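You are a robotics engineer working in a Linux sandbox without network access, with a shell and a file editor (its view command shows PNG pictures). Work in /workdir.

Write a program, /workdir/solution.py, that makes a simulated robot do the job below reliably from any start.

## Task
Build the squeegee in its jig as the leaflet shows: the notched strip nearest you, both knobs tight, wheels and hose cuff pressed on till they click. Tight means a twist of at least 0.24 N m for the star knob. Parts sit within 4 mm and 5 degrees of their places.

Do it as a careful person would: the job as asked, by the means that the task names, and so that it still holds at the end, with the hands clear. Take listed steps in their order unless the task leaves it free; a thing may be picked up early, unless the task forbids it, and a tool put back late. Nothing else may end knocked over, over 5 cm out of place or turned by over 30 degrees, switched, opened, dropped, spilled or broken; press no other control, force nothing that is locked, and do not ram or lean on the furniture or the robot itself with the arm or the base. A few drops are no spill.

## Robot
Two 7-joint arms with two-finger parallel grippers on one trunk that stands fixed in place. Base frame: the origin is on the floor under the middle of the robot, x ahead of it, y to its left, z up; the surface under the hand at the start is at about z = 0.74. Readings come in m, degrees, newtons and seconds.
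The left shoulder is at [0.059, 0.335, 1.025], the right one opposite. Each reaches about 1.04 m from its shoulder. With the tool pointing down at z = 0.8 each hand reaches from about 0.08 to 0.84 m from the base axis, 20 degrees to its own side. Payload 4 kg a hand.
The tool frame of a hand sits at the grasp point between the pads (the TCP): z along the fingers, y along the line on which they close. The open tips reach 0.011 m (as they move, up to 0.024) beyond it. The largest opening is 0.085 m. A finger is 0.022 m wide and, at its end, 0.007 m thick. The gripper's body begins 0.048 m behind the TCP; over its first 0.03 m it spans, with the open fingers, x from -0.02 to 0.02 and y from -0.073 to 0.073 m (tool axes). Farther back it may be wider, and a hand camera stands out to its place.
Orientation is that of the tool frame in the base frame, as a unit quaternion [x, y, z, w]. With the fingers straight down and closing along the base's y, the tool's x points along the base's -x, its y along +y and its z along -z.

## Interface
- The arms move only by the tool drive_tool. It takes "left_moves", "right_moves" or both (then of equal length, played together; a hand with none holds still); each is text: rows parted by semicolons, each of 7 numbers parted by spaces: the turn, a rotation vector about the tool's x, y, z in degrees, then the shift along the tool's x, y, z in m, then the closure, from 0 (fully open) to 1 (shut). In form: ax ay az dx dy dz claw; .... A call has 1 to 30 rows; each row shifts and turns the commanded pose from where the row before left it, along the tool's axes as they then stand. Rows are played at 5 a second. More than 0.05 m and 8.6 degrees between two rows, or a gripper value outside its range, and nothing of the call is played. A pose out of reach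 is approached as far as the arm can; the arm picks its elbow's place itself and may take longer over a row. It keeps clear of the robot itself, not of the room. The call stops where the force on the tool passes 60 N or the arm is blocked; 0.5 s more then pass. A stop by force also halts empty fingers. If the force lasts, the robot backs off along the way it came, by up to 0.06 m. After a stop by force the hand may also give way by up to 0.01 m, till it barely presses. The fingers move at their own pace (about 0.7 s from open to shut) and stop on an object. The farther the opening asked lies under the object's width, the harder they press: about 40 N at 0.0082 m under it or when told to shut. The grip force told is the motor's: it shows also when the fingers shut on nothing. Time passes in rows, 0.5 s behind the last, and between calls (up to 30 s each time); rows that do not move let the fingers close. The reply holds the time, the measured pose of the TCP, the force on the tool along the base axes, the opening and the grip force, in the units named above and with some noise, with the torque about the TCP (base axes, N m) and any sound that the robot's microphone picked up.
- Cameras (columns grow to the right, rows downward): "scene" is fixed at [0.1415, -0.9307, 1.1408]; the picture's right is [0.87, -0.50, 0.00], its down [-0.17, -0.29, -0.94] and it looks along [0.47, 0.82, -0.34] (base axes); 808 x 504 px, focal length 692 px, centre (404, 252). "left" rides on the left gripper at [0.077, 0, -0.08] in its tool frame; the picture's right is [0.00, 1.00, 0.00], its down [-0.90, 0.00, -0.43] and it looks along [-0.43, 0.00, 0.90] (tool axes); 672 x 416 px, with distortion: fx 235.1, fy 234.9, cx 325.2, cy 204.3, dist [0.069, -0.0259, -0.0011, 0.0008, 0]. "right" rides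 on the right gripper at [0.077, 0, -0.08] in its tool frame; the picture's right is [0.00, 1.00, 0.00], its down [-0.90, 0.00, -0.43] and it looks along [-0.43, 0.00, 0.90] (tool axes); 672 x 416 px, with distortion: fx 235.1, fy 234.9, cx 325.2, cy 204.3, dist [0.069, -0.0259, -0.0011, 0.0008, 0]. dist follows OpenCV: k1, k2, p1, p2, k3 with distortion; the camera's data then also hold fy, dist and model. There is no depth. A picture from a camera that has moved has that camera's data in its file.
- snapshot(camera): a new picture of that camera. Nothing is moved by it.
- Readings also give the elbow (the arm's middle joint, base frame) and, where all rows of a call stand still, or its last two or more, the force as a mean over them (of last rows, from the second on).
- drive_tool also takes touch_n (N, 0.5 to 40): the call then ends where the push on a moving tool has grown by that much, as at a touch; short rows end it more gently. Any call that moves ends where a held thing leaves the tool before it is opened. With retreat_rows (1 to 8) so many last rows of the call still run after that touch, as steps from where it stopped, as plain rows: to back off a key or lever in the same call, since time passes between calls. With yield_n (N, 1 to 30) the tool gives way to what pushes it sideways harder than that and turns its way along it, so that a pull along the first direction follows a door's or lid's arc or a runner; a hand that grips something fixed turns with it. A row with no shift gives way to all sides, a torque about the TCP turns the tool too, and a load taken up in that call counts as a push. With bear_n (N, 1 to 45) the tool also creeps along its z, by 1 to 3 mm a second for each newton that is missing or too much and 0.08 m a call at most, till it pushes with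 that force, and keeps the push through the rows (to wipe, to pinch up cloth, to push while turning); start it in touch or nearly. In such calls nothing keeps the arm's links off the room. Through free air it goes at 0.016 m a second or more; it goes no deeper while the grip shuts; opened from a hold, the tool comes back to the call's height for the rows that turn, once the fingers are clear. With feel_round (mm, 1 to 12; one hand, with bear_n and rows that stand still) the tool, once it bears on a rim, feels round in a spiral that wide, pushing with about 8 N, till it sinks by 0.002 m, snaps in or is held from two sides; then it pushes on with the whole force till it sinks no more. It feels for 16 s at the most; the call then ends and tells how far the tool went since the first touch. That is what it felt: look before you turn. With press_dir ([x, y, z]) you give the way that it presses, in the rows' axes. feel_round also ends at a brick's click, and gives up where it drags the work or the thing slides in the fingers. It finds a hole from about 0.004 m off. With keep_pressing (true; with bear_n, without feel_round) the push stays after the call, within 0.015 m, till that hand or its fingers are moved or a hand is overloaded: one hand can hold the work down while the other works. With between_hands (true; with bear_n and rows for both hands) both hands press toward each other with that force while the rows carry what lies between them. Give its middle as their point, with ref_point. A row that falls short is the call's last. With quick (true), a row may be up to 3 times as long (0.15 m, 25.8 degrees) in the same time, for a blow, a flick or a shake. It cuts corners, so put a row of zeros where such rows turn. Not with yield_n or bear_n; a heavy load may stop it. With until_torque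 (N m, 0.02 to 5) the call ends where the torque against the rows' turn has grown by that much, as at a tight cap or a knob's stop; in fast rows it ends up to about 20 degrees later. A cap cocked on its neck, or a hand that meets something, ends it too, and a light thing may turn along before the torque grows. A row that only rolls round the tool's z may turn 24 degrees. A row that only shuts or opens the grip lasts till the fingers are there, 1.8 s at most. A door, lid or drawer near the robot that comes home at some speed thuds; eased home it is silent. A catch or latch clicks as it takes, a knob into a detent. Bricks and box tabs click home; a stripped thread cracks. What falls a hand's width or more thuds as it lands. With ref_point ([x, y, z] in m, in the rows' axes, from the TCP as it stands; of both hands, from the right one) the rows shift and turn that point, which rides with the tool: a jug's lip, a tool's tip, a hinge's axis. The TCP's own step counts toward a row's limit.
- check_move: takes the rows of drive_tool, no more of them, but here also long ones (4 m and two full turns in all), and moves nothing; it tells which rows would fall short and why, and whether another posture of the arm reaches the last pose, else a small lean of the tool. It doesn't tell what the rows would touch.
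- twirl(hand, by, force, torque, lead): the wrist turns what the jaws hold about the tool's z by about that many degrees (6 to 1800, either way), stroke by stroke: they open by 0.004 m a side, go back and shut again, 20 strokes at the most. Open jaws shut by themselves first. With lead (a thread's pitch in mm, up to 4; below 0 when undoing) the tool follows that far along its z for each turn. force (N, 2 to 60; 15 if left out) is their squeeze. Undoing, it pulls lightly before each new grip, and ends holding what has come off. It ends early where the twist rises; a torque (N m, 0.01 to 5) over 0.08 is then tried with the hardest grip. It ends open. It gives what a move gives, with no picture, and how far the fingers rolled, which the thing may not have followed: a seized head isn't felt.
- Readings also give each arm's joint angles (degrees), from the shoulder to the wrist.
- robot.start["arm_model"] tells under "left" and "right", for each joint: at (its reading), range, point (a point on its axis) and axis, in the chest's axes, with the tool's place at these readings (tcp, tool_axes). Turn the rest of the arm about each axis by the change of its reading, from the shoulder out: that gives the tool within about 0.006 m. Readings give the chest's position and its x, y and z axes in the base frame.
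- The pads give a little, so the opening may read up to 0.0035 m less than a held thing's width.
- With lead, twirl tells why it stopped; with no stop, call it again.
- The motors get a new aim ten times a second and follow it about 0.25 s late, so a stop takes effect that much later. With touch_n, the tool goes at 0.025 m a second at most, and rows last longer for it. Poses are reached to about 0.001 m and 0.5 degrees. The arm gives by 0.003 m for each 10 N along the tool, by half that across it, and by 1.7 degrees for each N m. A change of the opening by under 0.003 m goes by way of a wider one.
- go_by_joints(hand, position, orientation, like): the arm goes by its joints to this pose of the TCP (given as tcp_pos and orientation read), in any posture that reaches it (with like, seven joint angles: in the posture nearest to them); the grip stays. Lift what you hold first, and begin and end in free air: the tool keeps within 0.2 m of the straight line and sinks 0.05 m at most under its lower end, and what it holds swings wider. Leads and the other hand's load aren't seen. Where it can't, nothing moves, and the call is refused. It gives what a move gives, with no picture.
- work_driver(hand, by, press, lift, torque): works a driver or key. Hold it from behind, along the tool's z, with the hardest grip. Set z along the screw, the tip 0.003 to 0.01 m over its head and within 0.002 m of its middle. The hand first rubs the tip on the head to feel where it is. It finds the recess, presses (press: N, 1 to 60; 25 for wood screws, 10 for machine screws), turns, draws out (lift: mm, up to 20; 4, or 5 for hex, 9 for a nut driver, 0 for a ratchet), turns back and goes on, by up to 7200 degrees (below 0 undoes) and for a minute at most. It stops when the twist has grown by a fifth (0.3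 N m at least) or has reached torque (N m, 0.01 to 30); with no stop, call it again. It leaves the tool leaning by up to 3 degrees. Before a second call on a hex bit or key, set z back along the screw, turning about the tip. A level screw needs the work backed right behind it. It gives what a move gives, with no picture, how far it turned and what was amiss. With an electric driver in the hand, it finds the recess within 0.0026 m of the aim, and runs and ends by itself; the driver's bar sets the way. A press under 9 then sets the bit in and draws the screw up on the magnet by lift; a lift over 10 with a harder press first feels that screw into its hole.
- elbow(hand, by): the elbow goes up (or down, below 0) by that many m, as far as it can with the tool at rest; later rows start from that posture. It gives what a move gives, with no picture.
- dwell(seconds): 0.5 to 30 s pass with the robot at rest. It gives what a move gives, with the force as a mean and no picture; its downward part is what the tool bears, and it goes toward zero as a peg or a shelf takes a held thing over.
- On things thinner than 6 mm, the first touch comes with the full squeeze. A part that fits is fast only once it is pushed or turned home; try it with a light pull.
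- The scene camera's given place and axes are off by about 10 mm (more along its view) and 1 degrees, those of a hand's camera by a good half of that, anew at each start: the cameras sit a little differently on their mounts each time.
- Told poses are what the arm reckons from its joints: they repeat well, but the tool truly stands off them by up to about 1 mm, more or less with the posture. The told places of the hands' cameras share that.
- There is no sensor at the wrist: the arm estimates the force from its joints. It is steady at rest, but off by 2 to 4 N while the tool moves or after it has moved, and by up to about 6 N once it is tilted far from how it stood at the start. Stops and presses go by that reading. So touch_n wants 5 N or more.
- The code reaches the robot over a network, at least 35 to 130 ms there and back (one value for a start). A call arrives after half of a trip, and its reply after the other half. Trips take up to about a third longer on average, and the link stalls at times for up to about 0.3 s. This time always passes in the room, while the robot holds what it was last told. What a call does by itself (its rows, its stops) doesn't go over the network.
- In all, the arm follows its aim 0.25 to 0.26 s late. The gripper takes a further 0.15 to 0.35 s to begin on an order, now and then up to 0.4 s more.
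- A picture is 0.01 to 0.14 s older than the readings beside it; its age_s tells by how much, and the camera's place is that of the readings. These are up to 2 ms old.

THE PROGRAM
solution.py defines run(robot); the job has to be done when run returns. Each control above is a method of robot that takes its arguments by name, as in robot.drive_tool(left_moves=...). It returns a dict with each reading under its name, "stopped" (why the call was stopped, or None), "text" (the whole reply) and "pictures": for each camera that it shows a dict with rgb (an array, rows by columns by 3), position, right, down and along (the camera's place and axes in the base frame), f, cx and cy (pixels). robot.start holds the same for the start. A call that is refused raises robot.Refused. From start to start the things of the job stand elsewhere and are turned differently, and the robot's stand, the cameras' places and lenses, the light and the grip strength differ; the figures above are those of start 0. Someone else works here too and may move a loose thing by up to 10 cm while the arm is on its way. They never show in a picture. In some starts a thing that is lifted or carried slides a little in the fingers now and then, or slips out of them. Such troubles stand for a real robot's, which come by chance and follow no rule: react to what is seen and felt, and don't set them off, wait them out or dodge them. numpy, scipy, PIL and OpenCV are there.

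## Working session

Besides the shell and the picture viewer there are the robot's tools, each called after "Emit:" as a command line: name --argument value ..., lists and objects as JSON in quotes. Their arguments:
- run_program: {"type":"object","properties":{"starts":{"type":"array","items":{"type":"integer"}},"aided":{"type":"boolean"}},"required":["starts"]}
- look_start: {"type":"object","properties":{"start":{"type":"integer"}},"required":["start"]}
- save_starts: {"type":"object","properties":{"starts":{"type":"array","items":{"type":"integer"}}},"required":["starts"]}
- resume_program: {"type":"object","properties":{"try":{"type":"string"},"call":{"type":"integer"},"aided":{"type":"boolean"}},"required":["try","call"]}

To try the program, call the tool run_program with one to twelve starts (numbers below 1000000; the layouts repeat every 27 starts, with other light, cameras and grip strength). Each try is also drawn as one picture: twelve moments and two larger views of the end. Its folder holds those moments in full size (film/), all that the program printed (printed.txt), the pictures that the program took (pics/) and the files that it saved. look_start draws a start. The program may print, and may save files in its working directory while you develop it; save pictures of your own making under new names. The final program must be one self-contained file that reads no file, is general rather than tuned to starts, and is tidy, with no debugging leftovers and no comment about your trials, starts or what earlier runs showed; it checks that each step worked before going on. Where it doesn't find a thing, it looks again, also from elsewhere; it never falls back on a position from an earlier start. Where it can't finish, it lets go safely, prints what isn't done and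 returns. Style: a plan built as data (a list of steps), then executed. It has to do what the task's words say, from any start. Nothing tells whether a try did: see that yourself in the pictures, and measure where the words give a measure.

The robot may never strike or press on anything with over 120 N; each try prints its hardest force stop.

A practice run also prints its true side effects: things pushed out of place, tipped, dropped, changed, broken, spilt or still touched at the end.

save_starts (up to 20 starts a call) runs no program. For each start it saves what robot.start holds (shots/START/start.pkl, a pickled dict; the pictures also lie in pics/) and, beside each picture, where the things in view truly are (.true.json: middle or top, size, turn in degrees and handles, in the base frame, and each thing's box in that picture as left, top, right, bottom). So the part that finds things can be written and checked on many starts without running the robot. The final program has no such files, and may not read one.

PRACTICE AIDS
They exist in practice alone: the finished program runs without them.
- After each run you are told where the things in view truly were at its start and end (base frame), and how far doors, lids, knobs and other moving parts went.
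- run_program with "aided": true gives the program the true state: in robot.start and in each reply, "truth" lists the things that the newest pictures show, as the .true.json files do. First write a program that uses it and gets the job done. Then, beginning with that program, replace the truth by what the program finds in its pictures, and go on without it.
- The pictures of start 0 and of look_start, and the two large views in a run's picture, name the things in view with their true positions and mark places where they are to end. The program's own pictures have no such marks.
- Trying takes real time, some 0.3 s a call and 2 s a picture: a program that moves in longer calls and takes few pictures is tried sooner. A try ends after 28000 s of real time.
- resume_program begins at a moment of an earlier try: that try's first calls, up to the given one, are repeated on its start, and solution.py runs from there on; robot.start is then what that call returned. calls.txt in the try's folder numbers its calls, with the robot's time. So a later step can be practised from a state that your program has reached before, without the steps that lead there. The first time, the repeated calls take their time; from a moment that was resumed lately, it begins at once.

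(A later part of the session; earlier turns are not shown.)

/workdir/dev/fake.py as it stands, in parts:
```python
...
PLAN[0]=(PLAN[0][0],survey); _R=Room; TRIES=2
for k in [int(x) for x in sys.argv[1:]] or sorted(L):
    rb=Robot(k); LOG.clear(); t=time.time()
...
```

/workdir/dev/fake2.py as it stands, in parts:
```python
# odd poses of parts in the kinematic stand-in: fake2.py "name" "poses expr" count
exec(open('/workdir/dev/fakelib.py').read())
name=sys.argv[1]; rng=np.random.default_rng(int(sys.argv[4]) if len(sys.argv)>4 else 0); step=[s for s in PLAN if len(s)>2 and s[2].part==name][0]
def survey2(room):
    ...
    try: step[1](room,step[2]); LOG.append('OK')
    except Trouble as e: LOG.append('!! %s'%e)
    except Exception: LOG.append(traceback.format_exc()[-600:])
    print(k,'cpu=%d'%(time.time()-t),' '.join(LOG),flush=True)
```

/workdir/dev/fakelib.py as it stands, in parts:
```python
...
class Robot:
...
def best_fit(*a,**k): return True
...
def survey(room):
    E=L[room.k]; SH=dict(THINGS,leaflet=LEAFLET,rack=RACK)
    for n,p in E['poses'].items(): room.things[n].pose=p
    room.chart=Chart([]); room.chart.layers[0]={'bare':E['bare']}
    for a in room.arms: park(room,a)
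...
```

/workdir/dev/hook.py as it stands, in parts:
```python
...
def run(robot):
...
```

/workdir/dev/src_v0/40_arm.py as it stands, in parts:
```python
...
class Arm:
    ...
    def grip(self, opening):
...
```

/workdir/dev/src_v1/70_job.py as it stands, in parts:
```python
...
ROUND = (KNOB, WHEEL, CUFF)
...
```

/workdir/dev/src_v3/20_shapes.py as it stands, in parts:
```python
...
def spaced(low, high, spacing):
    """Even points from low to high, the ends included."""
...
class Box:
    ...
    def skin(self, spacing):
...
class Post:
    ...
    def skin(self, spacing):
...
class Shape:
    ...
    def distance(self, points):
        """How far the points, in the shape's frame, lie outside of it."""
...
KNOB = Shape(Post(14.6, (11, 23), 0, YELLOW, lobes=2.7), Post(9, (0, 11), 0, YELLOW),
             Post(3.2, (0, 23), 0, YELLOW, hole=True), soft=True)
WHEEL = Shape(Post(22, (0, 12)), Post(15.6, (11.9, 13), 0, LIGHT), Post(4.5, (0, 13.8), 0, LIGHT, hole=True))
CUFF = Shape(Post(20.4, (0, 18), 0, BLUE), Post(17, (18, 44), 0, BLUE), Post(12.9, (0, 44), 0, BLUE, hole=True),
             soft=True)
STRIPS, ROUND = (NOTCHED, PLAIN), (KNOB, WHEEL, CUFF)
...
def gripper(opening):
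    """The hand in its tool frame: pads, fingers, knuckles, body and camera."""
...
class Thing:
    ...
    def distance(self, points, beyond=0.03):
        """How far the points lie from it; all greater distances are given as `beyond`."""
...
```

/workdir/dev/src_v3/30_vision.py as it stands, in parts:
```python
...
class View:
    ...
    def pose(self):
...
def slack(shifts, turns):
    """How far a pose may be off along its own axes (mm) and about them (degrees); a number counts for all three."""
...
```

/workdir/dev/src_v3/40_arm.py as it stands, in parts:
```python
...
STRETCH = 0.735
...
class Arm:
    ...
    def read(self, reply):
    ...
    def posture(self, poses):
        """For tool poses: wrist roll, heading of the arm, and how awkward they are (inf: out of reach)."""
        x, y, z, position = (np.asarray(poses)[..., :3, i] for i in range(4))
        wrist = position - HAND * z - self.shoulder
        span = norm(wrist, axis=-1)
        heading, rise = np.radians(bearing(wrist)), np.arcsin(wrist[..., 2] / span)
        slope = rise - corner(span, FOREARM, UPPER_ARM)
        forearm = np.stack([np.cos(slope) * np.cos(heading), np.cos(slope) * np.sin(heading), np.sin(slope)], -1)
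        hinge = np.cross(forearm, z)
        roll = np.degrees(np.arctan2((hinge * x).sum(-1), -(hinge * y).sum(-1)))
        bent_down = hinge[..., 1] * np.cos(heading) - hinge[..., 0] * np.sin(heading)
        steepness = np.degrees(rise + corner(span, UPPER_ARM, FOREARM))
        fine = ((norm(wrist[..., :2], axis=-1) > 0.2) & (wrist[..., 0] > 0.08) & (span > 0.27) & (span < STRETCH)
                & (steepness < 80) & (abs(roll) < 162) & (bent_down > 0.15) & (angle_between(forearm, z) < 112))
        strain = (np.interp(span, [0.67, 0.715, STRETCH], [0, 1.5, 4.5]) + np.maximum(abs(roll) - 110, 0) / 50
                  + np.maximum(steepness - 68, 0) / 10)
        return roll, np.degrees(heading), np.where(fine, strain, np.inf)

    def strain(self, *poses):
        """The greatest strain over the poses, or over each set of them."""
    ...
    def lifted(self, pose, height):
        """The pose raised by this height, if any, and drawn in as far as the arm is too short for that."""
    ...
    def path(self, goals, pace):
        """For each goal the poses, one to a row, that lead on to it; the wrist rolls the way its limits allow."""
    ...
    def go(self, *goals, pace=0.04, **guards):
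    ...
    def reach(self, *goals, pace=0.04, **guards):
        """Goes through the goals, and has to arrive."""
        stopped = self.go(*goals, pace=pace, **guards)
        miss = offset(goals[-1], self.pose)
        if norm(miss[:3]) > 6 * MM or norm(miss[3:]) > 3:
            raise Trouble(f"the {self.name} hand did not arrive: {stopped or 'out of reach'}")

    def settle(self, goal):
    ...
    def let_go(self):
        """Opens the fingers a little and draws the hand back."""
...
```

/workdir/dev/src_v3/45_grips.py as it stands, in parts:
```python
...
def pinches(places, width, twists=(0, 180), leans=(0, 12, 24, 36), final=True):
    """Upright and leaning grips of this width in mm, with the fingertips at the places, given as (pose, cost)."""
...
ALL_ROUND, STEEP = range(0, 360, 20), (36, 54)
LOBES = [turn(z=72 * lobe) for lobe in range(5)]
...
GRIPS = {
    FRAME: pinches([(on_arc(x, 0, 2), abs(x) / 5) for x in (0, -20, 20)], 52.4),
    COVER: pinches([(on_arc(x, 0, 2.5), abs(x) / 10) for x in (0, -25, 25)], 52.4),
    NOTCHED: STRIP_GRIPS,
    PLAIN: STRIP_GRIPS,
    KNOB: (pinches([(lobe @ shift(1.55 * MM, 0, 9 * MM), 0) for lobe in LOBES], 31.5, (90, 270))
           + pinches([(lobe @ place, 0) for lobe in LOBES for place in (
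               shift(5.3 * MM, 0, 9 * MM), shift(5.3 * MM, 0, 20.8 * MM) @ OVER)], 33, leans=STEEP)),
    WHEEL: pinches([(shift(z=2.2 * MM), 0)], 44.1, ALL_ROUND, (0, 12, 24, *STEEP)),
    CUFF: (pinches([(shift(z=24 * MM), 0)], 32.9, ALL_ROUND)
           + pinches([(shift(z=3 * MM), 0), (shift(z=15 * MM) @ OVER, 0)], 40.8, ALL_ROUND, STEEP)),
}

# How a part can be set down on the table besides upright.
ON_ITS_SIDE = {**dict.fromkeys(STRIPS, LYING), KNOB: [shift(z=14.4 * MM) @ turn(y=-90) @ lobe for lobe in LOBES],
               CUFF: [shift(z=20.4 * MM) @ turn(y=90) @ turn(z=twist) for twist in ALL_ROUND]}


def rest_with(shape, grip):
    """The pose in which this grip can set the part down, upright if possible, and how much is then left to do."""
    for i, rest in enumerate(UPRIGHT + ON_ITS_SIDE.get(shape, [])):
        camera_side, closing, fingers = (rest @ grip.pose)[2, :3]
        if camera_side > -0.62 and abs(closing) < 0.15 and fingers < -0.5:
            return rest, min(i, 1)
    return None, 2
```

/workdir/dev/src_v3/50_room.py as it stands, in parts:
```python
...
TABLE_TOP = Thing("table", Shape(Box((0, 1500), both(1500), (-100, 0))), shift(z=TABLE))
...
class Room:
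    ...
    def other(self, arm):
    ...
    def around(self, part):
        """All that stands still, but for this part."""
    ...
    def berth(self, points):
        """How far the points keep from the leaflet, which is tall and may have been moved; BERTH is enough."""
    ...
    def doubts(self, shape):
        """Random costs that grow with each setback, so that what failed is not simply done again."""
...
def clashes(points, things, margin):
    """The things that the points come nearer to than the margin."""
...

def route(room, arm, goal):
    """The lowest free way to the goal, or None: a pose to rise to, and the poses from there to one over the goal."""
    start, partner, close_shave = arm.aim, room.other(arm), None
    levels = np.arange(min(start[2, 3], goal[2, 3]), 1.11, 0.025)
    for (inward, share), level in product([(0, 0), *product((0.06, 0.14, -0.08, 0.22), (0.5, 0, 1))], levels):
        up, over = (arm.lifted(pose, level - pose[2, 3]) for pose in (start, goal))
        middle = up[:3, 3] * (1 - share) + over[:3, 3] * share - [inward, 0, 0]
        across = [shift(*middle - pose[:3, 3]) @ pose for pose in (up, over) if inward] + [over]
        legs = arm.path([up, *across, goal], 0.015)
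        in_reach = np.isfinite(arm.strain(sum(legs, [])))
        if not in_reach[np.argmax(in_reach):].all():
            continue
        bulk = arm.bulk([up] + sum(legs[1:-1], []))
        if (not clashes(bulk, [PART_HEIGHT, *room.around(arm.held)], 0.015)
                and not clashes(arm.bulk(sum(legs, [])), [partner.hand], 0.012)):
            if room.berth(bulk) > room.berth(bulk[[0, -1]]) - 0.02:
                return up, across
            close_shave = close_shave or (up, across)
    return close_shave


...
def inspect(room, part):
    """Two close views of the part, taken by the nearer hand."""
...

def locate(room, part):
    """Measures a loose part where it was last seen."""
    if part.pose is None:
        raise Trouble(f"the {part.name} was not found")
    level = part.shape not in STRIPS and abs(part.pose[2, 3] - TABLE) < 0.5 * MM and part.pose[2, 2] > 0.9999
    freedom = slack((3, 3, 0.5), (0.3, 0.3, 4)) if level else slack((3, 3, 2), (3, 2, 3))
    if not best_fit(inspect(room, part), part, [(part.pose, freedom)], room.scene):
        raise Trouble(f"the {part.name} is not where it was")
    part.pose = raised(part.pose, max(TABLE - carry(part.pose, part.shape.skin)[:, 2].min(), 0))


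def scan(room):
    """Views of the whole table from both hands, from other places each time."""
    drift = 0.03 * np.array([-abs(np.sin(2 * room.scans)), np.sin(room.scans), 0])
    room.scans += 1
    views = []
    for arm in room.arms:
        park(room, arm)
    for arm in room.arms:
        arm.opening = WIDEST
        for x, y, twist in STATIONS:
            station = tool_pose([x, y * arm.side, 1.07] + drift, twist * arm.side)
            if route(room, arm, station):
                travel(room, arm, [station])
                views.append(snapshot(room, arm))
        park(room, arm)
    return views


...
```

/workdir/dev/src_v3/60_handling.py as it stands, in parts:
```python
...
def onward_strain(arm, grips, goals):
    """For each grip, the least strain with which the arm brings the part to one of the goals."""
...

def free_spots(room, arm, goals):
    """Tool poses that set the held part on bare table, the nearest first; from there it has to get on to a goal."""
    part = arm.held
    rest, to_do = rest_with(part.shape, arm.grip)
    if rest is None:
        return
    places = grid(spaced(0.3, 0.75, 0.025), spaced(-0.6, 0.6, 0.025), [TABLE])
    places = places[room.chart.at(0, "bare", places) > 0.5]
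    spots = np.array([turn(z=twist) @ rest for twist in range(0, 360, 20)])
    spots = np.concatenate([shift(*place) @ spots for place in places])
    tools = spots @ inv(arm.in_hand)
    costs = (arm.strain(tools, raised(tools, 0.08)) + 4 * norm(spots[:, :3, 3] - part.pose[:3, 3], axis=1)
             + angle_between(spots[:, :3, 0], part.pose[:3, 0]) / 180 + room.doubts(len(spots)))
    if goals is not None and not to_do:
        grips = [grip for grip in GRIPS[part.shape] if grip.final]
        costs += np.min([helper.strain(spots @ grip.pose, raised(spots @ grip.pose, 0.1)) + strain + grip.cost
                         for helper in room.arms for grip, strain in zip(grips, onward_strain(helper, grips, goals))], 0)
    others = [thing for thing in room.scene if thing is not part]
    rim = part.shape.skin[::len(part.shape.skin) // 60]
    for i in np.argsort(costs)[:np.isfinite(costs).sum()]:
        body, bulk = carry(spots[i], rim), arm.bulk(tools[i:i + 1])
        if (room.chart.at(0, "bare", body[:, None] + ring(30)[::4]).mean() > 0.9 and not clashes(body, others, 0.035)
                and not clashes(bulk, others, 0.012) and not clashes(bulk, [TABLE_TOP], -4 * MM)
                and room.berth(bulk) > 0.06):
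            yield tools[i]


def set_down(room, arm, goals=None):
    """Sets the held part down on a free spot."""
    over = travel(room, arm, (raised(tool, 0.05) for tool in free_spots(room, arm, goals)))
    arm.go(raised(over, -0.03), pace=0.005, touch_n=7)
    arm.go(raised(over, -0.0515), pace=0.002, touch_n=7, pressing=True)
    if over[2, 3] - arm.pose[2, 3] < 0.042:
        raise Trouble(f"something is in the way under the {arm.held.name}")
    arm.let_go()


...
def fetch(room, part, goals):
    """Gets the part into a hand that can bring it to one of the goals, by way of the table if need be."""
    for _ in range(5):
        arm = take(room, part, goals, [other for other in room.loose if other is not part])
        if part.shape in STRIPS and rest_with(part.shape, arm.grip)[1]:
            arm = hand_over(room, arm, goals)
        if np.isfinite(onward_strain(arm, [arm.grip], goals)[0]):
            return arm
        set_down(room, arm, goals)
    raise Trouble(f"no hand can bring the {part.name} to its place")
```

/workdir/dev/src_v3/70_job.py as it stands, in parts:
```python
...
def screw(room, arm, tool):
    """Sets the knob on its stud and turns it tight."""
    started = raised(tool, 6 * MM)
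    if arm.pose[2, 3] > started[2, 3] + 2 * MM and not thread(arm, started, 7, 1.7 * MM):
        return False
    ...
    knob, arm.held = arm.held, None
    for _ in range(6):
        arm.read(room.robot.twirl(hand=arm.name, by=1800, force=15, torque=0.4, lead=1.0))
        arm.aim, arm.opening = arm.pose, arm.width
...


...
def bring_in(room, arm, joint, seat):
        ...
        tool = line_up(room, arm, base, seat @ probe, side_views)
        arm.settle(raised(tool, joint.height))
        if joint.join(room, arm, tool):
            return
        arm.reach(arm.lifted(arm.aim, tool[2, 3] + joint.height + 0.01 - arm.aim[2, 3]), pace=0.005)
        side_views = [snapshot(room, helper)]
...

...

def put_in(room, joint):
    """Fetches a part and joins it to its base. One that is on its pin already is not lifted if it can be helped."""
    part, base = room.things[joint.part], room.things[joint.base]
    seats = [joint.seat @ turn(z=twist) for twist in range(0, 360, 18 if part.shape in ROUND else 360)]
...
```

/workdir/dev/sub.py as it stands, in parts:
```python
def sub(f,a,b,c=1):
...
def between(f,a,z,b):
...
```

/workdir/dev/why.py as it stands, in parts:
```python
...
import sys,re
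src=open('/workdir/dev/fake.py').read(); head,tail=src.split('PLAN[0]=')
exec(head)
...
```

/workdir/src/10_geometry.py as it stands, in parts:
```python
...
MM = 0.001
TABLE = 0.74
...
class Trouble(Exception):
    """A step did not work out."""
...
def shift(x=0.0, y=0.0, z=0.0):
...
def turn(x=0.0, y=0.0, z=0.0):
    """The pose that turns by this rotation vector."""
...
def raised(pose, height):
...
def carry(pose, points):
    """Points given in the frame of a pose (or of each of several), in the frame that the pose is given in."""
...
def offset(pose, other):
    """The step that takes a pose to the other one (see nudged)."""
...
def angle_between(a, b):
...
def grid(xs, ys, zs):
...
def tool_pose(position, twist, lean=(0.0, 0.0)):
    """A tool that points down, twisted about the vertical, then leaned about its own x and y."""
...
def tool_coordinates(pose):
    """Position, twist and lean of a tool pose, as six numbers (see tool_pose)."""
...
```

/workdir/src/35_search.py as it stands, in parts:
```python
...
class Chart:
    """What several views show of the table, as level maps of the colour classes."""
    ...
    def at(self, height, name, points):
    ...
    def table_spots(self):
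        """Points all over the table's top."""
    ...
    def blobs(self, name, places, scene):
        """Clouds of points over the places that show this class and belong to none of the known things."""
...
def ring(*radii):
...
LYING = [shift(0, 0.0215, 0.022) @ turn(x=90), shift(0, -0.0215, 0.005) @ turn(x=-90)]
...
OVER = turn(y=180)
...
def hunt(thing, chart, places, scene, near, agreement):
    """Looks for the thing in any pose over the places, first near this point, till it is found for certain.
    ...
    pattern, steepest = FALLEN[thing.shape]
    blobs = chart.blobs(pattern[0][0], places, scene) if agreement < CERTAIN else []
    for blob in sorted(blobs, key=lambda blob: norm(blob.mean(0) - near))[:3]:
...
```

```bash
cd /workdir && python3 - <<'EOF'
import sys; sys.path.insert(0,'dev')
from sub import *
sub('40_arm.py','''        stopped = self.go(*goals, pace=pace, **guards)
        miss = offset(goals[-1], self.pose)
        if norm(miss[:3]) > 6 * MM or norm(miss[3:]) > 3:
            raise Trouble(f"the {self.name} hand did not arrive: {stopped or 'out of reach'}")
''','''        for rest_of_way in (goals, goals[-1:]):
            stopped = self.go(*rest_of_way, pace=pace, **guards)
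            miss = offset(goals[-1], self.pose)
            if norm(miss[:3]) < 6 * MM and norm(miss[3:]) < 3:
                return
            if stopped:
                break
        raise Trouble(f"the {self.name} hand {'was stopped' if stopped else 'fell short'} on its way")
''')
sub('70_job.py','''joint.height))
    arm.let_go()
''','''joint.height))
    room.built += [part] * (part.shape in ROUND)
    arm.let_go()
''')
sub('70_job.py','''        put_in(room, joint)
        room.built += [part] * (part.shape in ROUND)
''','''        put_in(room, joint)
''')
sub('35_search.py',"chart.blobs(pattern[0][0], places, scene) if","chart.blobs(pattern[0][0], places, set(scene) - {thing}) if")
between('50_room.py',"def locate(","def scan(",'''def locate(room, part):
    """Measures a loose part where it was last seen, or close by."""
    if part.pose is None:
        raise Trouble(f"the {part.name} was not found")
    for again in (False, True):
        level = part.shape not in STRIPS and abs(part.pose[2, 3] - TABLE) < 0.5 * MM and part.pose[2, 2] > 0.9999
        freedom = slack((3, 3, 0.5), (0.3, 0.3, 4)) if level else slack((3, 3, 2), (3, 2, 3))
        views, places = inspect(room, part), room.chart.table_spots[::3]
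        if best_fit(views, part, [(part.pose, freedom)], room.scene):
            part.pose = raised(part.pose, max(TABLE - carry(part.pose, part.shape.skin)[:, 2].min(), 0))
            return
        if again or not hunt(part, Chart(views), places[part.distance(places, 0.2) < 0.13], room.scene, part.middle, 0):
            raise Trouble(f"the {part.name} is not where it was")


''')
between('45_grips.py',"    KNOB: (pinches(",None,'''    KNOB: (pinches([(lobe @ shift(1.55 * MM, 0, 9 * MM), 0) for lobe in LOBES], 31.5, (90, 270))
           + pinches([(lobe @ shift(5.3 * MM, 0, 9 * MM), 0) for lobe in LOBES], 33, leans=STEEP)
           + pinches([(lobe @ shift(5.3 * MM, 0, 20.8 * MM) @ OVER, 0) for lobe in LOBES], 33, leans=(0, 18, *STEEP),
                     final=False)),
    WHEEL: pinches([(shift(z=2.2 * MM), 0)], 44.1, ALL_ROUND, (0, 12, 24, *STEEP)),
    CUFF: (pinches([(shift(z=24 * MM), 0)], 32.9, ALL_ROUND)
           + pinches([(shift(z=3 * MM), 0)], 40.8, ALL_ROUND, STEEP)
           + pinches([(shift(z=15 * MM) @ OVER, 0)], 40.8, ALL_ROUND, (0, 18, *STEEP), final=False)),
}

# How a part can rest on the table besides upright, and how many times it then has to be turned.
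RESTS = {**dict.fromkeys(STRIPS, [(pose, 1) for pose in LYING]),
         KNOB: [*((shift(z=14.4 * MM) @ turn(y=-90) @ lobe, 1) for lobe in LOBES), (shift(z=23 * MM) @ OVER, 2)],
         CUFF: [*((shift(z=20.4 * MM) @ turn(y=90) @ turn(z=twist), 1) for twist in ALL_ROUND),
                (shift(z=44 * MM) @ OVER, 2)]}


def clears_table(rest, grip):
    camera_side, closing, fingers = (rest @ grip.pose)[2, :3]
    return camera_side > -0.62 and abs(closing) < 0.15 and fingers < -0.5


def rest_with(shape, grip):
    """The best pose in which this grip can set the part down, if any, and how many turns are then left to do."""
    rests = [(np.eye(4), 0), *RESTS.get(shape, [])]
    return next((rest for rest in rests if clears_table(rest[0], grip)), (None, 2 if shape in STRIPS else np.inf))
''')
between('60_handling.py',"def free_spots(","def set_down(",'''def free_spots(room, arm, goals):
    """Tool poses that set the held part on bare table, the nearest first; from there it has to get on to a goal."""
    part = arm.held
    rest, to_do = rest_with(part.shape, arm.grip)
    if rest is None:
        return
    places = grid(spaced(0.3, 0.75, 0.025), spaced(-0.6, 0.6, 0.025), [TABLE])
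    places = places[room.chart.at(0, "bare", places) > 0.5]
    spots = np.array([turn(z=twist) @ rest for twist in range(0, 360, 20)])
    spots = np.concatenate([shift(*place) @ spots for place in places])
    tools = next_tools = spots @ inv(arm.in_hand)
    costs = (arm.strain(tools, raised(tools, 0.08)) + 4 * norm(spots[:, :3, 3] - part.pose[:3, 3], axis=1)
             + angle_between(spots[:, :3, 0], part.pose[:3, 0]) / 180 + room.doubts(len(spots)))
    if goals is not None:
        grips = [grip for grip in GRIPS[part.shape]
                 if clears_table(rest, grip) and (rest_with(part.shape, grip)[1] < to_do or grip.final)]
        takes = spots @ np.array([grip.pose for grip in grips])[:, None]
        onward = np.min([helper.strain(takes, raised(takes, 0.1)).T + [grip.cost for grip in grips]
                         + (0 if to_do else onward_strain(helper, grips, goals)) for helper in room.arms], 0)
        costs, next_tools = costs + onward.min(1), takes[onward.argmin(1), np.arange(len(spots))]
    others = [thing for thing in room.scene if thing is not part]
    rim = part.shape.skin[::len(part.shape.skin) // 60]
    for i in np.argsort(costs)[:np.isfinite(costs).sum()]:
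        body, bulk = carry(spots[i], rim), arm.bulk([tools[i]])[0]
        hands = np.vstack([bulk, carry(next_tools[i], gripper(arm.grip.width).skin)])
        if (room.chart.at(0, "bare", body[:, None] + ring(30)[::4]).mean() > 0.9 and not clashes(body, others, 0.035)
                and not clashes(hands, others, 0.012) and not clashes(bulk, [TABLE_TOP], -4 * MM)
                and room.berth(hands) > 0.06):
            yield tools[i]


''')
sub('60_handling.py',"    for _ in range(5):\n        arm = take","    for _ in range(6):\n        arm = take")
sub('/workdir/dev/fakelib.py',"room.chart.layers[0]={'bare':E['bare']}","room.chart.layers[0]={'bare':E['bare']}; room.chart.table_spots=np.zeros((3,3))")
open('/workdir/dev/fake.py','w').write("exec(open('/workdir/dev/fakelib.py').read())\n"+(lambda s:s[s.index("for k in [int(x)"):])(open('/workdir/dev/fake.py').read()))
EOF
grep -h -A7 "INJECTED OFFSET" runs/020_*/log.txt | grep -E "OFFSET|drive_tool|left" | sed -E 's/ +/ /g; s/stopped in row ([0-9]+).*/touch \1/' | cut -c1-190 | head -40
(timeout 400 python3 dev/fake2.py "first knob" "OVER" 10 1 > dev/f1.txt 2>&1 & (timeout 200 python3 dev/fake2.py "first knob" "turn(y=-90)" 8; timeout 250 python3 dev/fake2.py cuff "turn(y=rng.choice([90,95,180]))@turn(z=rng.uniform(0,360))" 8) > dev/f2.txt 2>&1; wait; cat dev/f1.txt; echo; cat dev/f2.txt) | cut -c1-250
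```

```text
 INJECTED OFFSET [-1.11 -2.24]
 [323 drive_tool right t=676.9] [ 595.5 -106.6 837.4] F [2.1, 0.0, 3.7] w 0.0316 []
 -> left -0.0
 [324 drive_tool left t=680.6] [460.2 501.2 999.3] F [0.1, 0.2, 1.1] w 0.0852 []
 INJECTED OFFSET [-0.45 -2.46]
 [360 drive_tool right t=936.2] [591.2 82.8 837.5] F [0.1, -0.4, 1.8] w 0.0313 ['touch 5
 -> left 3.1
 [361 drive_tool right t=944.7] [591.7 87.4 834.5] F [0.2, -2.3, 1.4] w 0.0313 ['the right tool went since the first touch: [0.0002, 0.0042, -0.003]', 'touch 3
 INJECTED OFFSET [-0.99 -2.3 ]
 [396 drive_tool right t=1196.8] [ 577.2 -191.1 811.3] F [0.1, 2.6, 4.8] w 0.044 []
 -> left 1.0
 [397 drive_tool right t=1198.6] [ 577.2 -190.4 810.4] F [-2.3, 1.0, 17.6] w 0.044 ['heard: snap']
 INJECTED OFFSET [ 0.5 -2.45]
 [448 drive_tool right t=913.6] [599.1 -7.1 839.8] F [-0.8, -1.2, 1.3] w 0.0316 ['touch 5
 -> left 2.3
 [449 drive_tool right t=930.7] [597.3 -3.9 836.1] F [-0.2, -7.4, 9.7] w 0.0316 ['the right tool went since the first touch: [-0.0019, 0.003, -0.0037]']
 INJECTED OFFSET [-1.97 1.54]
 [282 drive_tool right t=559.4] [ 546.6 -151.9 854.3] F [0.0, 0.0, 2.0] w 0.0317 ['touch 4
 INJECTED OFFSET [ 2.18 -1.22]
 [205 drive_tool right t=427.6] [ 499.6 -203.1 840.4] F [-0.1, -1.8, -0.5] w 0.0314 ['touch 5
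 -> left 3.2
 [206 drive_tool right t=444.8] [ 495.9 -202.6 836.6] F [4.1, -2.5, 7.9] w 0.0314 ['the right tool went since the first touch: [-0.0038, 0.0005, -0.0037]']
 INJECTED OFFSET [0.36 2.47]
 [344 drive_tool right t=679.4] [646.7 -98.3 839.4] F [1.0, -0.6, 2.5] w 0.0315 ['touch 5
 -> left 3.3
 [345 drive_tool right t=689.8] [648.6 -99.8 836.3] F [-0.6, -2.3, 1.5] w 0.0315 ['the right tool went since the first touch: [0.0016, -0.0016, -0.0032]', 'touch 3
12 cpu=18 at [457. -68.] -62 fikn:R3.6 DOWN[53. -5.] fikn:R3.6 DOWN[46.  3.] fikn:R0.0 OK
13 cpu=13 at [379. -89.] 73 fikn:R3.6 DOWN[ 43. -12.] fikn:R3.6 DOWN[ 40. -11.] fikn:R0.0 OK
13 cpu=13 at [752. 417.] -99 fikn:L3.6 DOWN[63. 40.] fikn:L3.6 DOWN[63. 41.] fikn:L0.0 OK
7 cpu=6 at [ 557. -202.] 57 fikn:L3.6 DOWN[49. -9.] fikn:L3.6 !! there is no free way for the left hand
8 cpu=18 JOINTS at [ 548. -345.] -135 fikn:R3.6 DOWN[ 52. -40.] fikn:L3.6 DOWN[ 45. -26.](5s) fikn:R0.0 OK
26 cpu=5 at [339.  25.] 165 fikn:R3.6 DOWN[49.  9.] fikn:R3.6 !! there is no free way for the right hand
9 cpu=11 at [680. 166.] -76 fikn:L3.6 DOWN[66. 35.] fikn:L3.6 DOWN[64. 35.] fikn:L0.0 OK
2 cpu=16 at [323. 133.] -100 fikn:L3.6 DOWN[62. 25.] fikn:R3.6 DOWN[38. 16.] JOINTS fikn:R0.0 OK
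10 cpu=12 at [ 445. -255.] -129 fikn:R3.6 DOWN[ 62. -43.] fikn:R3.6 DOWN[ 64. -42.] fikn:R0.0 OK
21 cpu=19 at [673. 416.] 54 fikn:L3.6 DOWN[66. 37.] fikn:L3.6 DOWN[61. 46.] fikn:L0.0 OK

21 cpu=6 at [ 427. -414.] -174 fikn:R5.4/tight3 DOWN[ 46. -41.] fikn:L5.4 !! there is no free way for the left hand
16 cpu=0 at [687. 379.] 38 !! there is no way to grip the first knob
26 cpu=6 at [310. 319.] -167 fikn:L5.4 DOWN[46. 33.] fikn:R5.4 !! there is no free way for the right hand
18 cpu=4 at [ 634. -283.] 130 fikn:L5.4 DOWN[ 46. -27.] fikn:L3.6 !! there is no free way for the left hand
1 cpu=8 at [441. -72.] -169 fikn:L5.4 !! there is no free way for the left hand
13 cpu=15 at [382. 163.] 52 fikn:L3.6 DOWN[40. 11.] fikn:R0.0 OK
7 cpu=10 at [477. 449.] 173 fikn:L5.4 DOWN[44. 46.] fikn:L3.6 DOWN[43. 25.] fikn:R0.0 OK
15 cpu=9 at [ 493. -317.] 79 fikn:R5.4/tight5 DOWN[ 51. -39.] fikn:R0.0 OK
21 cpu=11 at [ 461. -411.] 5 cu:R5.4 DOWN[ 46. -34.] cu:R0.0 OK
16 cpu=17 at [587. 207.] -164 cu:R3.6 DOWN[49. 34.] cu:L3.6 DOWN[47. 38.] cu:L0.0 OK
7 cpu=14 at [321. 322.] 12 cu:R3.6 DOWN[49.  9.](5s) cu:R3.6 !! there is no free way for the right hand
21 cpu=14 at [ 322. -357.] -118 cu:L3.6 DOWN[ 49. -34.] cu:R3.6 DOWN[ 47. -36.] cu:R0.0 OK
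16 cpu=11 at [511. 445.] -6 cu:L5.4 DOWN[51. 39.] cu:L0.0 OK
17 cpu=19 at [457. -13.] -39 cu:R3.6 DOWN[40. 10.] cu:R3.6 DOWN[42.  9.] cu:L0.0 OK
13 cpu=29 at [492. 351.] 81 cu:L3.6 DOWN[49. 46.] cu:R3.6 !! there is no free way for the right hand
15 cpu=27 at [686. 258.] 86 cu:L3.6 DOWN[66. 34.] cu:L3.6 DOWN[66. 36.] cu:L0.0 OKTraceback (most recent call last):
  File "<stdin>", line 104, in <module>
  File "<stdin>", line 104, in <lambda>
ValueError: substring not found
```

```bash
cd /workdir && cat > dev/fake.py <<'EOF'
exec(open('/workdir/dev/fakelib.py').read())
for k in [int(x) for x in sys.argv[1:]] or sorted(L):
    rb=Robot(k); LOG.clear(); t=time.time()
    def Room(robot): rb.room=_R(robot); rb.room.k=k; return rb.room
    _print=print; print=lambda *a: LOG.append('!! '+a[0][:90]) if 'built' not in a[0] else 0
    try: run(rb)
    except Exception: LOG.append(traceback.format_exc()[-600:])
    print=_print; print(k,'t=%d cpu=%d'%(rb.t,time.time()-t),' '.join(LOG),flush=True)
EOF
python3 - <<'EOF'
s=open('/workdir/dev/fake2.py').read()
s=s.replace("""except Trouble as e: LOG.append('!! %s'%e)""","""except Trouble as e:
        LOG.append('!! %s'%e)
        for a in room.arms:
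            if a.held:
                LOG.append('\\n   aim %s post %s rest %s'%(tool_coordinates(a.aim)*K,np.array(a.posture(a.aim)),rest_with(a.held.shape,a.grip)[1]))
                sp=list(islice(free_spots(room,a,[a.held.pose] if rest_with(a.held.shape,a.grip)[1] else None),12)); LOG.append('spots %d'%len(sp))
                for g in sp[:12:5]:
                    g=raised(g,.05); lv=max(g[2,3],a.aim[2,3])+.05; P=sum(a.path([a.lifted(a.aim,lv-a.aim[2,3]),a.lifted(g,lv-g[2,3]),g],.015),[])
                    LOG.append('\\n   goal %s %s'%(tool_coordinates(g)*K,''.join('.' if np.isfinite(x) else 'X' for x in a.strain(P))))""")
open('/workdir/dev/fake2.py','w').write(s)
EOF
(timeout 400 python3 dev/fake2.py "first knob" "OVER" 6 1 > dev/f1.txt 2>&1 & (timeout 200 python3 dev/fake2.py "first knob" "turn(y=-90)" 5) > dev/f2.txt 2>&1; wait; cat dev/f1.txt; echo; cat dev/f2.txt) | grep -v OK | cut -c1-250
```

```text
7 cpu=7 at [ 557. -202.] 57 fikn:L3.6 DOWN[49. -9.] fikn:L3.6 !! there is no free way for the left hand
26 cpu=6 at [339.  25.] 165 fikn:R3.6 DOWN[49.  9.] fikn:R3.6 !! there is no free way for the right hand

21 cpu=8 at [ 427. -414.] -174 fikn:R5.4/tight3 DOWN[ 46. -41.] fikn:L5.4 !! there is no free way for the left hand
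16 cpu=1 at [687. 379.] 38 !! there is no way to grip the first knob
26 cpu=9 at [310. 319.] -167 fikn:L5.4 DOWN[46. 33.] fikn:R5.4 !! there is no free way for the right hand
18 cpu=6 at [ 634. -283.] 130 fikn:L5.4 DOWN[ 46. -27.] fikn:L3.6 !! there is no free way for the left hand
1 cpu=13 at [441. -72.] -169 fikn:L5.4 !! there is no free way for the left hand
```

```bash
cd /workdir; cat dev/f1.txt dev/f2.txt | grep -A4 '!!' | cut -c1-200 | grep -v "^--" | head -40
```

```text
7 cpu=7 at [ 557. -202.] 57 fikn:L3.6 DOWN[49. -9.] fikn:L3.6 !! there is no free way for the left hand
8 cpu=23 JOINTS at [ 548. -345.] -135 fikn:R3.6 DOWN[ 52. -40.] fikn:L3.6 DOWN[ 45. -26.](7s) fikn:R0.0 OK
26 cpu=6 at [339.  25.] 165 fikn:R3.6 DOWN[49.  9.] fikn:R3.6 !! there is no free way for the right hand
21 cpu=8 at [ 427. -414.] -174 fikn:R5.4/tight3 DOWN[ 46. -41.] fikn:L5.4 !! there is no free way for the left hand
16 cpu=1 at [687. 379.] 38 !! there is no way to grip the first knob
26 cpu=9 at [310. 319.] -167 fikn:L5.4 DOWN[46. 33.] fikn:R5.4 !! there is no free way for the right hand
18 cpu=6 at [ 634. -283.] 130 fikn:L5.4 DOWN[ 46. -27.] fikn:L3.6 !! there is no free way for the left hand
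1 cpu=13 at [441. -72.] -169 fikn:L5.4 !! there is no free way for the left hand
```

```bash
cd /workdir; cat >> dev/fakelib.py <<'EOF'
_travel=travel
def travel(room,a,goals):
    goals=iter(goals); seen=[]
    def tee():
        for g in goals: seen.append(g); yield g
    try: return _travel(room,a,tee())
    except Trouble:
        LOG.append('\n   aim %s post %s goals %d'%(tool_coordinates(a.aim)*K,np.array(a.posture(a.aim)),len(seen)))
        for g in seen[:12:5]:
            for lv in (max(g[2,3],a.aim[2,3]),.9,1.0):
                P=sum(a.path([a.lifted(a.aim,lv-a.aim[2,3]),a.lifted(g,lv-g[2,3]),g],.03),[])
                LOG.append('\n   goal %s roll %d lv %d %s %s'%(tool_coordinates(g)*K,a.posture(g)[0],lv*1e3,''.join('.' if np.isfinite(x) else 'X' for x in a.strain(P)),[t.name for t in clashes(a.bulk(P),[room.other(a).hand,*room.around(a.held)],.012)]))
        raise
EOF
(timeout 400 python3 dev/fake2.py "first knob" "OVER" 6 1 > dev/f1.txt 2>&1 & (timeout 200 python3 dev/fake2.py "first knob" "turn(y=-90)" 5) > dev/f2.txt 2>&1; wait; cat dev/f1.txt; echo; cat dev/f2.txt) | grep -v OK | cut -c1-200
```

```text
7 cpu=8 at [ 557. -202.] 57 fikn:L3.6 DOWN[49. -9.] fikn:L3.6 
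   aim [ 460.  500. 1000.  110.    0.    0.] post [-92.  22.   0.] goals 1 
   goal [ 387. -178.  802. -140.   -0.   54.] roll 128 lv 1000 .....XXXXXXXXXX................ ['trunk'] 
   goal [ 387. -178.  802. -140.   -0.   54.] roll 128 lv 900 ......XXXXXXXX.............. ['trunk'] 
   goal [ 387. -178.  802. -140.   -0.   54.] roll 128 lv 1000 .....XXXXXXXXXX................ ['trunk'] !! there is no free way for the left hand
8 cpu=27 
   aim [530. 336. 999.   0.   0.  -0.] post [180.   0.  inf] goals 1 
   goal [ 460.  500. 1000.  110.    0.    0.] roll -92 lv 1000 XX.........................................XXXXX............................... [] 
   goal [ 460.  500. 1000.  110.    0.    0.] roll -92 lv 900 XX.........................................XXXXX............................... [] 
26 cpu=10 at [339.  25.] 165 fikn:R3.6 DOWN[49.  9.] fikn:R3.6 
   aim [ 460. -500. 1000. -110.    0.    0.] post [ 92. -22.   0.] goals 1 
   goal [386. 178. 802. 140.  -0.  54.] roll -128 lv 1000 .....XXXXXXXXXX................ ['trunk'] 
   goal [386. 178. 802. 140.  -0.  54.] roll -128 lv 900 ......XXXXXXXX.............. ['trunk'] 
   goal [386. 178. 802. 140.  -0.  54.] roll -128 lv 1000 .....XXXXXXXXXX................ ['trunk'] !! there is no free way for the right hand

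21 cpu=8 at [ 427. -414.] -174 fikn:R5.4/tight3 DOWN[ 46. -41.] fikn:L5.4 
   aim [ 460.  500. 1000.  110.    0.    0.] post [-92.  22.   0.] goals 1 
   goal [ 362. -377.  821.  -20.    0.  -36.] roll -99 lv 1000 ..................................... ['trunk'] 
   goal [ 362. -377.  821.  -20.    0.  -36.] roll -99 lv 900 .................................. ['trunk'] 
   goal [ 362. -377.  821.  -20.    0.  -36.] roll -99 lv 1000 ..................................... ['trunk'] !! there is no free way for the left hand
16 cpu=1 at [687. 379.] 38 !! there is no way to grip the first knob
26 cpu=7 at [310. 319.] -167 fikn:L5.4 DOWN[46. 33.] fikn:R5.4 
   aim [ 460. -500. 1000. -110.    0.    0.] post [ 92. -22.   0.] goals 1 
   goal [358. 325. 821.  -0.  -0. -36.] roll 83 lv 1000 ................................... ['trunk'] 
   goal [358. 325. 821.  -0.  -0. -36.] roll 83 lv 900 ................................ ['trunk'] 
   goal [358. 325. 821.  -0.  -0. -36.] roll 83 lv 1000 ................................... ['trunk'] !! there is no free way for the right hand
18 cpu=4 at [ 634. -283.] 130 fikn:L5.4 DOWN[ 46. -27.] fikn:L3.6 
   aim [ 460.  500. 1000.  110.    0.    0.] post [-92.  22.   0.] goals 1 
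   goal [ 442. -275.  802.  180.    0.   54.] roll 120 lv 1000 .......XXXXXXXXX.................. ['trunk'] 
   goal [ 442. -275.  802.  180.    0.   54.] roll 120 lv 900 .........XXXX.....XXX........... ['trunk'] 
   goal [ 442. -275.  802.  180.    0.   54.] roll 120 lv 1000 .......XXXXXXXXX.................. ['trunk'] !! there is no free way for the left hand
1 cpu=8 at [441. -72.] -169 fikn:L5.4 
   aim [ 460.  500. 1000.  110.    0.    0.] post [-92.  22.   0.] goals 1 
   goal [386. -81. 821.  10.  -0. -36.] roll -53 lv 1000 ........................... ['trunk'] 
   goal [386. -81. 821.  10.  -0. -36.] roll -53 lv 900 ........................ ['trunk'] 
   goal [386. -81. 821.  10.  -0. -36.] roll -53 lv 1000 ........................... ['trunk'] !! there is no free way for the left hand
```

```bash
cd /workdir; python3 - <<'EOF'
import sys; sys.path.insert(0,'dev')
from sub import *
sub('40_arm.py',"""        fine = ((norm(wrist[..., :2], axis=-1) > 0.2) & (wrist[..., 0] > 0.08) & (span > 0.27) & (span < STRETCH)
""","""        off_trunk = wrist[..., 0] > np.where(wrist[..., 1] * self.side > 0.1, 0.08, 0.18)
        fine = (off_trunk & (norm(wrist[..., :2], axis=-1) > 0.2) & (span > 0.27) & (span < STRETCH)
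""")
between('50_room.py',"def route(","        legs = arm.path","""def upright(tool):
    return tool_pose(tool[:3, 3], tool_coordinates(tool)[3])


def route(room, arm, goal):
    \"\"\"The lowest free way to the goal, or None: a pose to rise to, and the poses from there to one over the goal.\"\"\"
    start, partner, close_shave = arm.aim, room.other(arm), None
    levels = np.arange(min(start[2, 3], goal[2, 3]), 1.11, 0.025)
    detours = [(0, 0), (0, 1), *product((0.06, 0.14, -0.08, 0.22), (0.5, 0, 1))]
    for (inward, share), level in product(detours, levels):
        up, over = (arm.lifted(pose, level - pose[2, 3]) for pose in (start, goal))
        middle = up[:3, 3] * (1 - share) + over[:3, 3] * share - [inward, 0, 0]
        if inward:
            across = [shift(*middle - pose[:3, 3]) @ pose for pose in (up, over)] + [over]
        else:
            across = [upright(pose) for pose in (up, over) if share] + [over]
""")
sub('45_grips.py',"""                     final=False)),
    WHEEL""","""                     final=False)
           + pinches([(lobe @ shift(z=17 * MM) @ turn(y=90), 0) for lobe in LOBES], 33, leans=(0, 18), final=False)),
    WHEEL""")
sub('45_grips.py',"""(0, 18, *STEEP), final=False)),
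}""","""(0, 18, *STEEP), final=False)
           + pinches([(turn(z=twist) @ shift(-4 * MM, 0, 11 * MM) @ turn(y=90), 0) for twist in ALL_ROUND], 40.8,
                     leans=(0, 18), final=False)),
}""")
EOF
( (timeout 280 python3 dev/fake2.py "first knob" "OVER" 9 1; timeout 280 python3 dev/fake2.py "cuff" "turn(y=rng.choice([90,95,180]))@turn(z=rng.uniform(0,360))" 8) > dev/f1.txt 2>&1 & (timeout 500 python3 dev/fake2.py "first knob" "turn(y=-90)" 18) > dev/f2.txt 2>&1; wait; cat dev/f1.txt; echo; cat dev/f2.txt) | grep -v "^   aim\|^   goal" | cut -c1-200
```

```text
12 cpu=13 at [457. -68.] -62 fikn:R3.6 DOWN[53. -5.] fikn:R3.6 DOWN[48.  4.] fikn:R0.0 OK
13 cpu=18 at [379. -89.] 73 fikn:R3.6 DOWN[ 43. -12.] fikn:R5.4 DOWN[44. -9.] fikn:R0.0 OK
13 cpu=18 at [752. 417.] -99 fikn:L3.6 DOWN[63. 40.] fikn:L3.6 DOWN[63. 41.] fikn:L0.0 OK
7 cpu=16 at [ 557. -202.] 57 fikn:L3.6 DOWN[52. -7.] fikn:L5.4 DOWN[54. -7.] fikn:R0.0 OK
8 cpu=27 
26 cpu=41 at [339.  25.] 165 fikn:R3.6 DOWN[41. 13.] 
9 cpu=18 at [680. 166.] -76 fikn:L3.6 DOWN[63. 43.] fikn:L3.6 DOWN[64. 42.] fikn:L0.0 OK
2 cpu=42 at [323. 133.] -100 fikn:R3.6 DOWN[37. 12.] fikn:R3.6 DOWN[36. 10.] 
10 cpu=16 at [ 445. -255.] -129 fikn:R3.6 DOWN[ 62. -43.] fikn:R3.6 DOWN[ 64. -42.] fikn:R0.0 OK
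21 cpu=16 at [ 461. -411.] 5 cu:R5.4 DOWN[ 46. -34.] cu:R0.0 OK
16 cpu=25 at [587. 207.] -164 cu:R3.6 DOWN[49. 34.] cu:L3.6 DOWN[47. 38.] cu:L0.0 OK
7 cpu=17 at [321. 322.] 12 cu:L3.6 DOWN[44. 48.] cu:L3.6 DOWN[47. 46.] cu:L0.0 OK
21 cpu=17 at [ 322. -357.] -118 cu:R0.0 DOWN[ 43. -44.] cu:R5.4 DOWN[ 46. -51.] cu:R0.0 OK
16 cpu=14 at [511. 445.] -6 cu:L5.4 DOWN[51. 39.] cu:L0.0 OK
17 cpu=15 at [457. -13.] -39 cu:R3.6 DOWN[45. -3.] cu:R3.6 DOWN[43. -2.] cu:L0.0 OK
13 cpu=28 at [492. 351.] 81 cu:L3.6 DOWN[49. 46.] cu:R3.6 
15 cpu=26 at [686. 258.] 86 cu:L3.6 DOWN[66. 34.] cu:L3.6 DOWN[66. 36.] cu:L0.0 OK

21 cpu=24 at [ 427. -414.] -174 fikn:R0.0/tight3 DOWN[ 48. -41.] fikn:L3.6 
16 cpu=16 at [687. 379.] 38 fikn:L0.0 DOWN[67. 39.] fikn:L3.6 DOWN[64. 41.] fikn:L0.0 OK
26 cpu=32 at [310. 319.] -167 fikn:R0.0 DOWN[41. 19.] fikn:R3.6 DOWN[38. 22.] 
18 cpu=23 at [ 634. -283.] 130 fikn:R0.0 DOWN[ 63. -34.] fikn:L5.4 
1 cpu=16 at [441. -72.] -169 fikn:L0.0 DOWN[ 46. -11.] fikn:L5.4 DOWN[ 42. -17.] fikn:R0.0 OK
13 cpu=15 at [382. 163.] 52 fikn:L3.6 DOWN[40. 11.] fikn:R0.0 OK
7 cpu=13 at [477. 449.] 173 fikn:L0.0 DOWN[45. 41.] fikn:L3.6 DOWN[46. 17.] fikn:R0.0 OK
15 cpu=13 at [ 493. -317.] 79 fikn:R5.4/tight5 DOWN[ 51. -39.] fikn:R0.0 OK
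21 cpu=13 at [448.  -5.] 140 fikn:R5.4 DOWN[42.  6.] fikn:R0.0 OK
13 cpu=21 at [468.  75.] -58 fikn:R5.4/tight3 DOWN[42.  2.] fikn:R5.4 DOWN[37. 11.] fikn:R0.0 OK
19 cpu=22 at [ 720. -238.] 44 fikn:R0.0 DOWN[ 63. -25.] fikn:L3.6 
10 cpu=14 at [354. 311.] 103 fikn:L5.4 DOWN[39.  2.] fikn:R0.0 OK
8 cpu=14 
6 cpu=12 at [383. -34.] 106 fikn:R3.6 DOWN[42. -0.] fikn:R0.0 OK
17 cpu=13 at [339. -97.] -108 fikn:L5.4 DOWN[ 45. -11.] fikn:L0.0 OK
6 cpu=12 at [363.  61.] -72 fikn:L5.4 DOWN[48.  9.] fikn:R0.0 OK
23 cpu=9 at [415. 389.] -48 fikn:L3.6 DOWN[47. 35.] fikn:L0.0 OK
17 cpu=15 at [356. 121.] 153 fikn:L0.0 DOWN[46. 11.] fikn:R5.4 DOWN[42. 17.] fikn:L0.0 OK
```

```bash
cd /workdir; cat dev/f1.txt dev/f2.txt | grep -v "^[0-9].*OK$" | grep -v "lv 900" | cut -c1-220 | head -60
```

```text
8 cpu=27 
   aim [530. 336. 999.   0.   0.  -0.] post [180.   0.  inf] goals 1 
   goal [ 460.  500. 1000.  110.    0.    0.] roll -92 lv 1000 XX.........................................XXXXX............................... [] 
   goal [ 460.  500. 1000.  110.    0.    0.] roll -92 lv 1000 XX.........................................XXXXX............................... [] JOINTS at [ 548. -345.] -135 fikn:R3.6 DOWN[ 52. -40.] fikn:L3.6 DOWN[ 45.
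26 cpu=41 at [339.  25.] 165 fikn:R3.6 DOWN[41. 13.] 
   aim [409. 134. 800. 140.  -0.  54.] post [-133.   76.   inf] goals 1 
   goal [ 460. -500. 1000. -110.    0.    0.] roll 92 lv 1000 XXXXXXXXXXXXX.XXXXXXXXXX...... ['trunk'] 
   goal [ 460. -500. 1000. -110.    0.    0.] roll 92 lv 1000 XXXXXXXXXXXXX.XXXXXXXXXX...... ['trunk'] JOINTS fikn:R3.6 DOWN[49.  7.] fikn:R0.0 OK
2 cpu=42 at [323. 133.] -100 fikn:R3.6 DOWN[37. 12.] fikn:R3.6 DOWN[36. 10.] 
   aim [362. 103. 821. -36.   0. -36.] post [49. 74. inf] goals 1 
   goal [ 460. -500. 1000. -110.    0.    0.] roll 92 lv 1000 XXXXXXX..................... ['trunk'] 
   goal [ 460. -500. 1000. -110.    0.    0.] roll 92 lv 1000 XXXXXXX..................... ['trunk'] JOINTS fikn:R0.0 OK
13 cpu=28 at [492. 351.] 81 cu:L3.6 DOWN[49. 46.] cu:R3.6 
   aim [509. 351. 767. -80.   0.  54.] post [108.  42.   0.] goals 12 
   goal [451. 344. 839. 100.  -0. -36.] roll -107 lv 839 ................XXXXXXXXXXXXXXXXX..... ['left hand'] 
   goal [451. 344. 839. 100.  -0. -36.] roll -107 lv 1000 ...................XXXXXXXXXXXXXXXXXXXXX........ ['left hand'] 
   goal [451. 369. 839. 100.  -0. -36.] roll -111 lv 839 ................XXXXXXXXXXXXXXXXXX.... ['left hand'] 
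   goal [451. 369. 839. 100.  -0. -36.] roll -111 lv 1000 ..................XXXXXXXXXXXXXXXXXXXXXX........ ['left hand'] 
   goal [445. 346. 839.  40.   0. -36.] roll 128 lv 839 ......XXXXXXXXXXXXXXXXXX....... ['left hand'] 
   goal [445. 346. 839.  40.   0. -36.] roll 128 lv 1000 ..........XXXXXXXXXXXXXXXXXXXXX.......... ['left hand'] !! there is no free way for the right hand 
   aim [509. 351. 767. -80.   0.  54.] post [108.  42.   0.] rest 0 spots 12 
   goal [451. 344. 839. 100.  -0. -36.] ......................XXXXXXXXXXXXXXXXX........ 
   goal [401. 344. 839. 100.  -0. -36.] ......................XXXXXXXXXXXXXXXX......... 
   goal [378. 344. 839. 120.   0. -36.] ......................XXXXXXXXXXXXXXXX.......
21 cpu=24 at [ 427. -414.] -174 fikn:R0.0/tight3 DOWN[ 48. -41.] fikn:L3.6 
   aim [ 481. -391.  766.   80.    0.   54.] post [-104.  -46.    0.] goals 12 
   goal [ 427. -363.  824. -100.   -0.  -36.] roll 108 lv 824 ..............XXXXXXXXXXXXXXXXXX..... ['right hand'] 
   goal [ 427. -363.  824. -100.   -0.  -36.] roll 108 lv 1000 ..................XXXXXXXXXXXXXXXXXXXXXX........ ['right hand'] 
   goal [ 464. -321.  824.  -20.   -0.  -36.] roll -104 lv 824 .....XXXXXXXXXXXXXXXX...... ['right hand'] 
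   goal [ 464. -321.  824.  -20.   -0.  -36.] roll -104 lv 1000 ..........XXXXXXXXXXXXXXXXXXX......... ['right hand'] 
   goal [ 414. -321.  824.  -20.   -0.  -36.] roll -97 lv 824 .....XXXXXXXXXXXXXXX....... ['right hand'] 
   goal [ 414. -321.  824.  -20.   -0.  -36.] roll -97 lv 1000 ..........XXXXXXXXXXXXXXXXXXX......... ['right hand'] !! there is no free way for the left hand 
   aim [ 481. -391.  766.   80.    0.   54.] post [-104.  -46.    0.] rest 0 spots 12 
   goal [ 427. -363.  824. -100.   -0.  -36.] ....................XXXXXXXXXXXXXXXXXX........ 
   goal [ 402. -363.  824. -100.   -0.  -36.] ....................XXXXXXXXXXXXXXXXX......... 
   goal [ 414. -371.  824.  -20.   -0.  -36.] ...........XXXXXXXXXXXXXXXXXX.......
26 cpu=32 at [310. 319.] -167 fikn:R0.0 DOWN[41. 19.] fikn:R3.6 DOWN[38. 22.] 
   aim [381. 216. 821. -20.  -0. -36.] post [66. 76. inf] goals 1 
   goal [ 460. -500. 1000. -110.    0.    0.] roll 92 lv 1000 XXXXXXXX........................ ['trunk'] 
   goal [ 460. -500. 1000. -110.    0.    0.] roll 92 lv 1000 XXXXXXXX........................ ['trunk'] JOINTS fikn:R0.0 OK
18 cpu=23 at [ 634. -283.] 130 fikn:R0.0 DOWN[ 63. -34.] fikn:L5.4 
   aim [ 620. -339.  772.  -20.    0.  -36.] post [-131.  -57.    4.] goals 12 
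   goal [ 608. -344.  822.  160.   -0.   54.] roll 92 lv 821 ..XXXXXXXXXXXXXXXXXXXXXXXX........... ['right hand'] 
   goal [ 608. -344.  822.  160.   -0.   54.] roll 92 lv 1000 ........XXXXXXXXXXXXXXXXXXXXXXXXXX.............. ['right hand'] 
   goal [ 507. -300.  822.  180.   -0.   54.] roll 108 lv 821 ..XXXXXXXXXXXXXXXXXXXXXX................ ['right hand'] 
   goal [ 507. -300.  822.  180.   -0.   54.] roll 108 lv 1000 ........XXXXXXXXXXXXXXXXXXXXXXXX................... ['right hand'] 
   goal [ 478. -383.  822.   80.   -0.   54.] roll -101 lv 821 ..XXXXXXXXXXXXXXXXXXXX..... ['right hand'] 
   goal [ 478. -383.  822.   80.   -0.   54.] roll -101 lv 1000 ........XXXXXXXXXXXXXXXXXXXXX......... ['right hand'] !! there is no free way for the left hand 
   aim [ 620. -339.  772.  -20.    0.  -36.] post [-131.  -57.    4.] rest 0 spots 12 
   goal [ 608. -344.  822.  160.   -0.   54.] .......XXXXXXXXXXXXXXXXXXXXXXXXX............. 
   goal [ 507. -300.  822.  180.   -0.   54.] .......XXXXXXXXXXXXXXXXXXXXXX................... 
   goal [ 532. -300.  822.  180.   -0.   54.] .......XXXXXXXXXXXXXXXXXXXXXXX..................
19 cpu=22 at [ 720. -238.] 44 fikn:R0.0 DOWN[ 63. -25.] fikn:L3.6 
   aim [ 616. -250.  766. -180.    0.   54.] post [110. -62.   0.] goals 12 
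   goal [ 588. -225.  824.   -0.    0.  -36.] roll -99 lv 824 .................XXXXXXXXXXXXXXX..... [] 
   goal [ 588. -225.  824.   -0.    0.  -36.] roll -99 lv 1000 ....................XXXXXXXXXXXXXXXXXXXX........ [] 
   goal [ 538. -225.  824.   -0.    0.  -36.] roll -91 lv 824 ..................XXXXXXXXXXXX....... [] 
   goal [ 538. -225.  824.   -0.    0.  -36.] roll -91 lv 1000 .....................XXXXXXXXXXXXXXXXXX......... [] 
   goal [ 589. -271.  824.  -20.   -0.  -36.] roll -119 lv 824 ................XXXXXXXXXXXXXXXXXX...... [] 
   goal [ 589. -271.  824.  -20.   -0.  -36.] roll -119 lv 1000 ....................XXXXXXXXXXXXXXXXXXXXXX......... [] !! there is no free way for the left hand 
```

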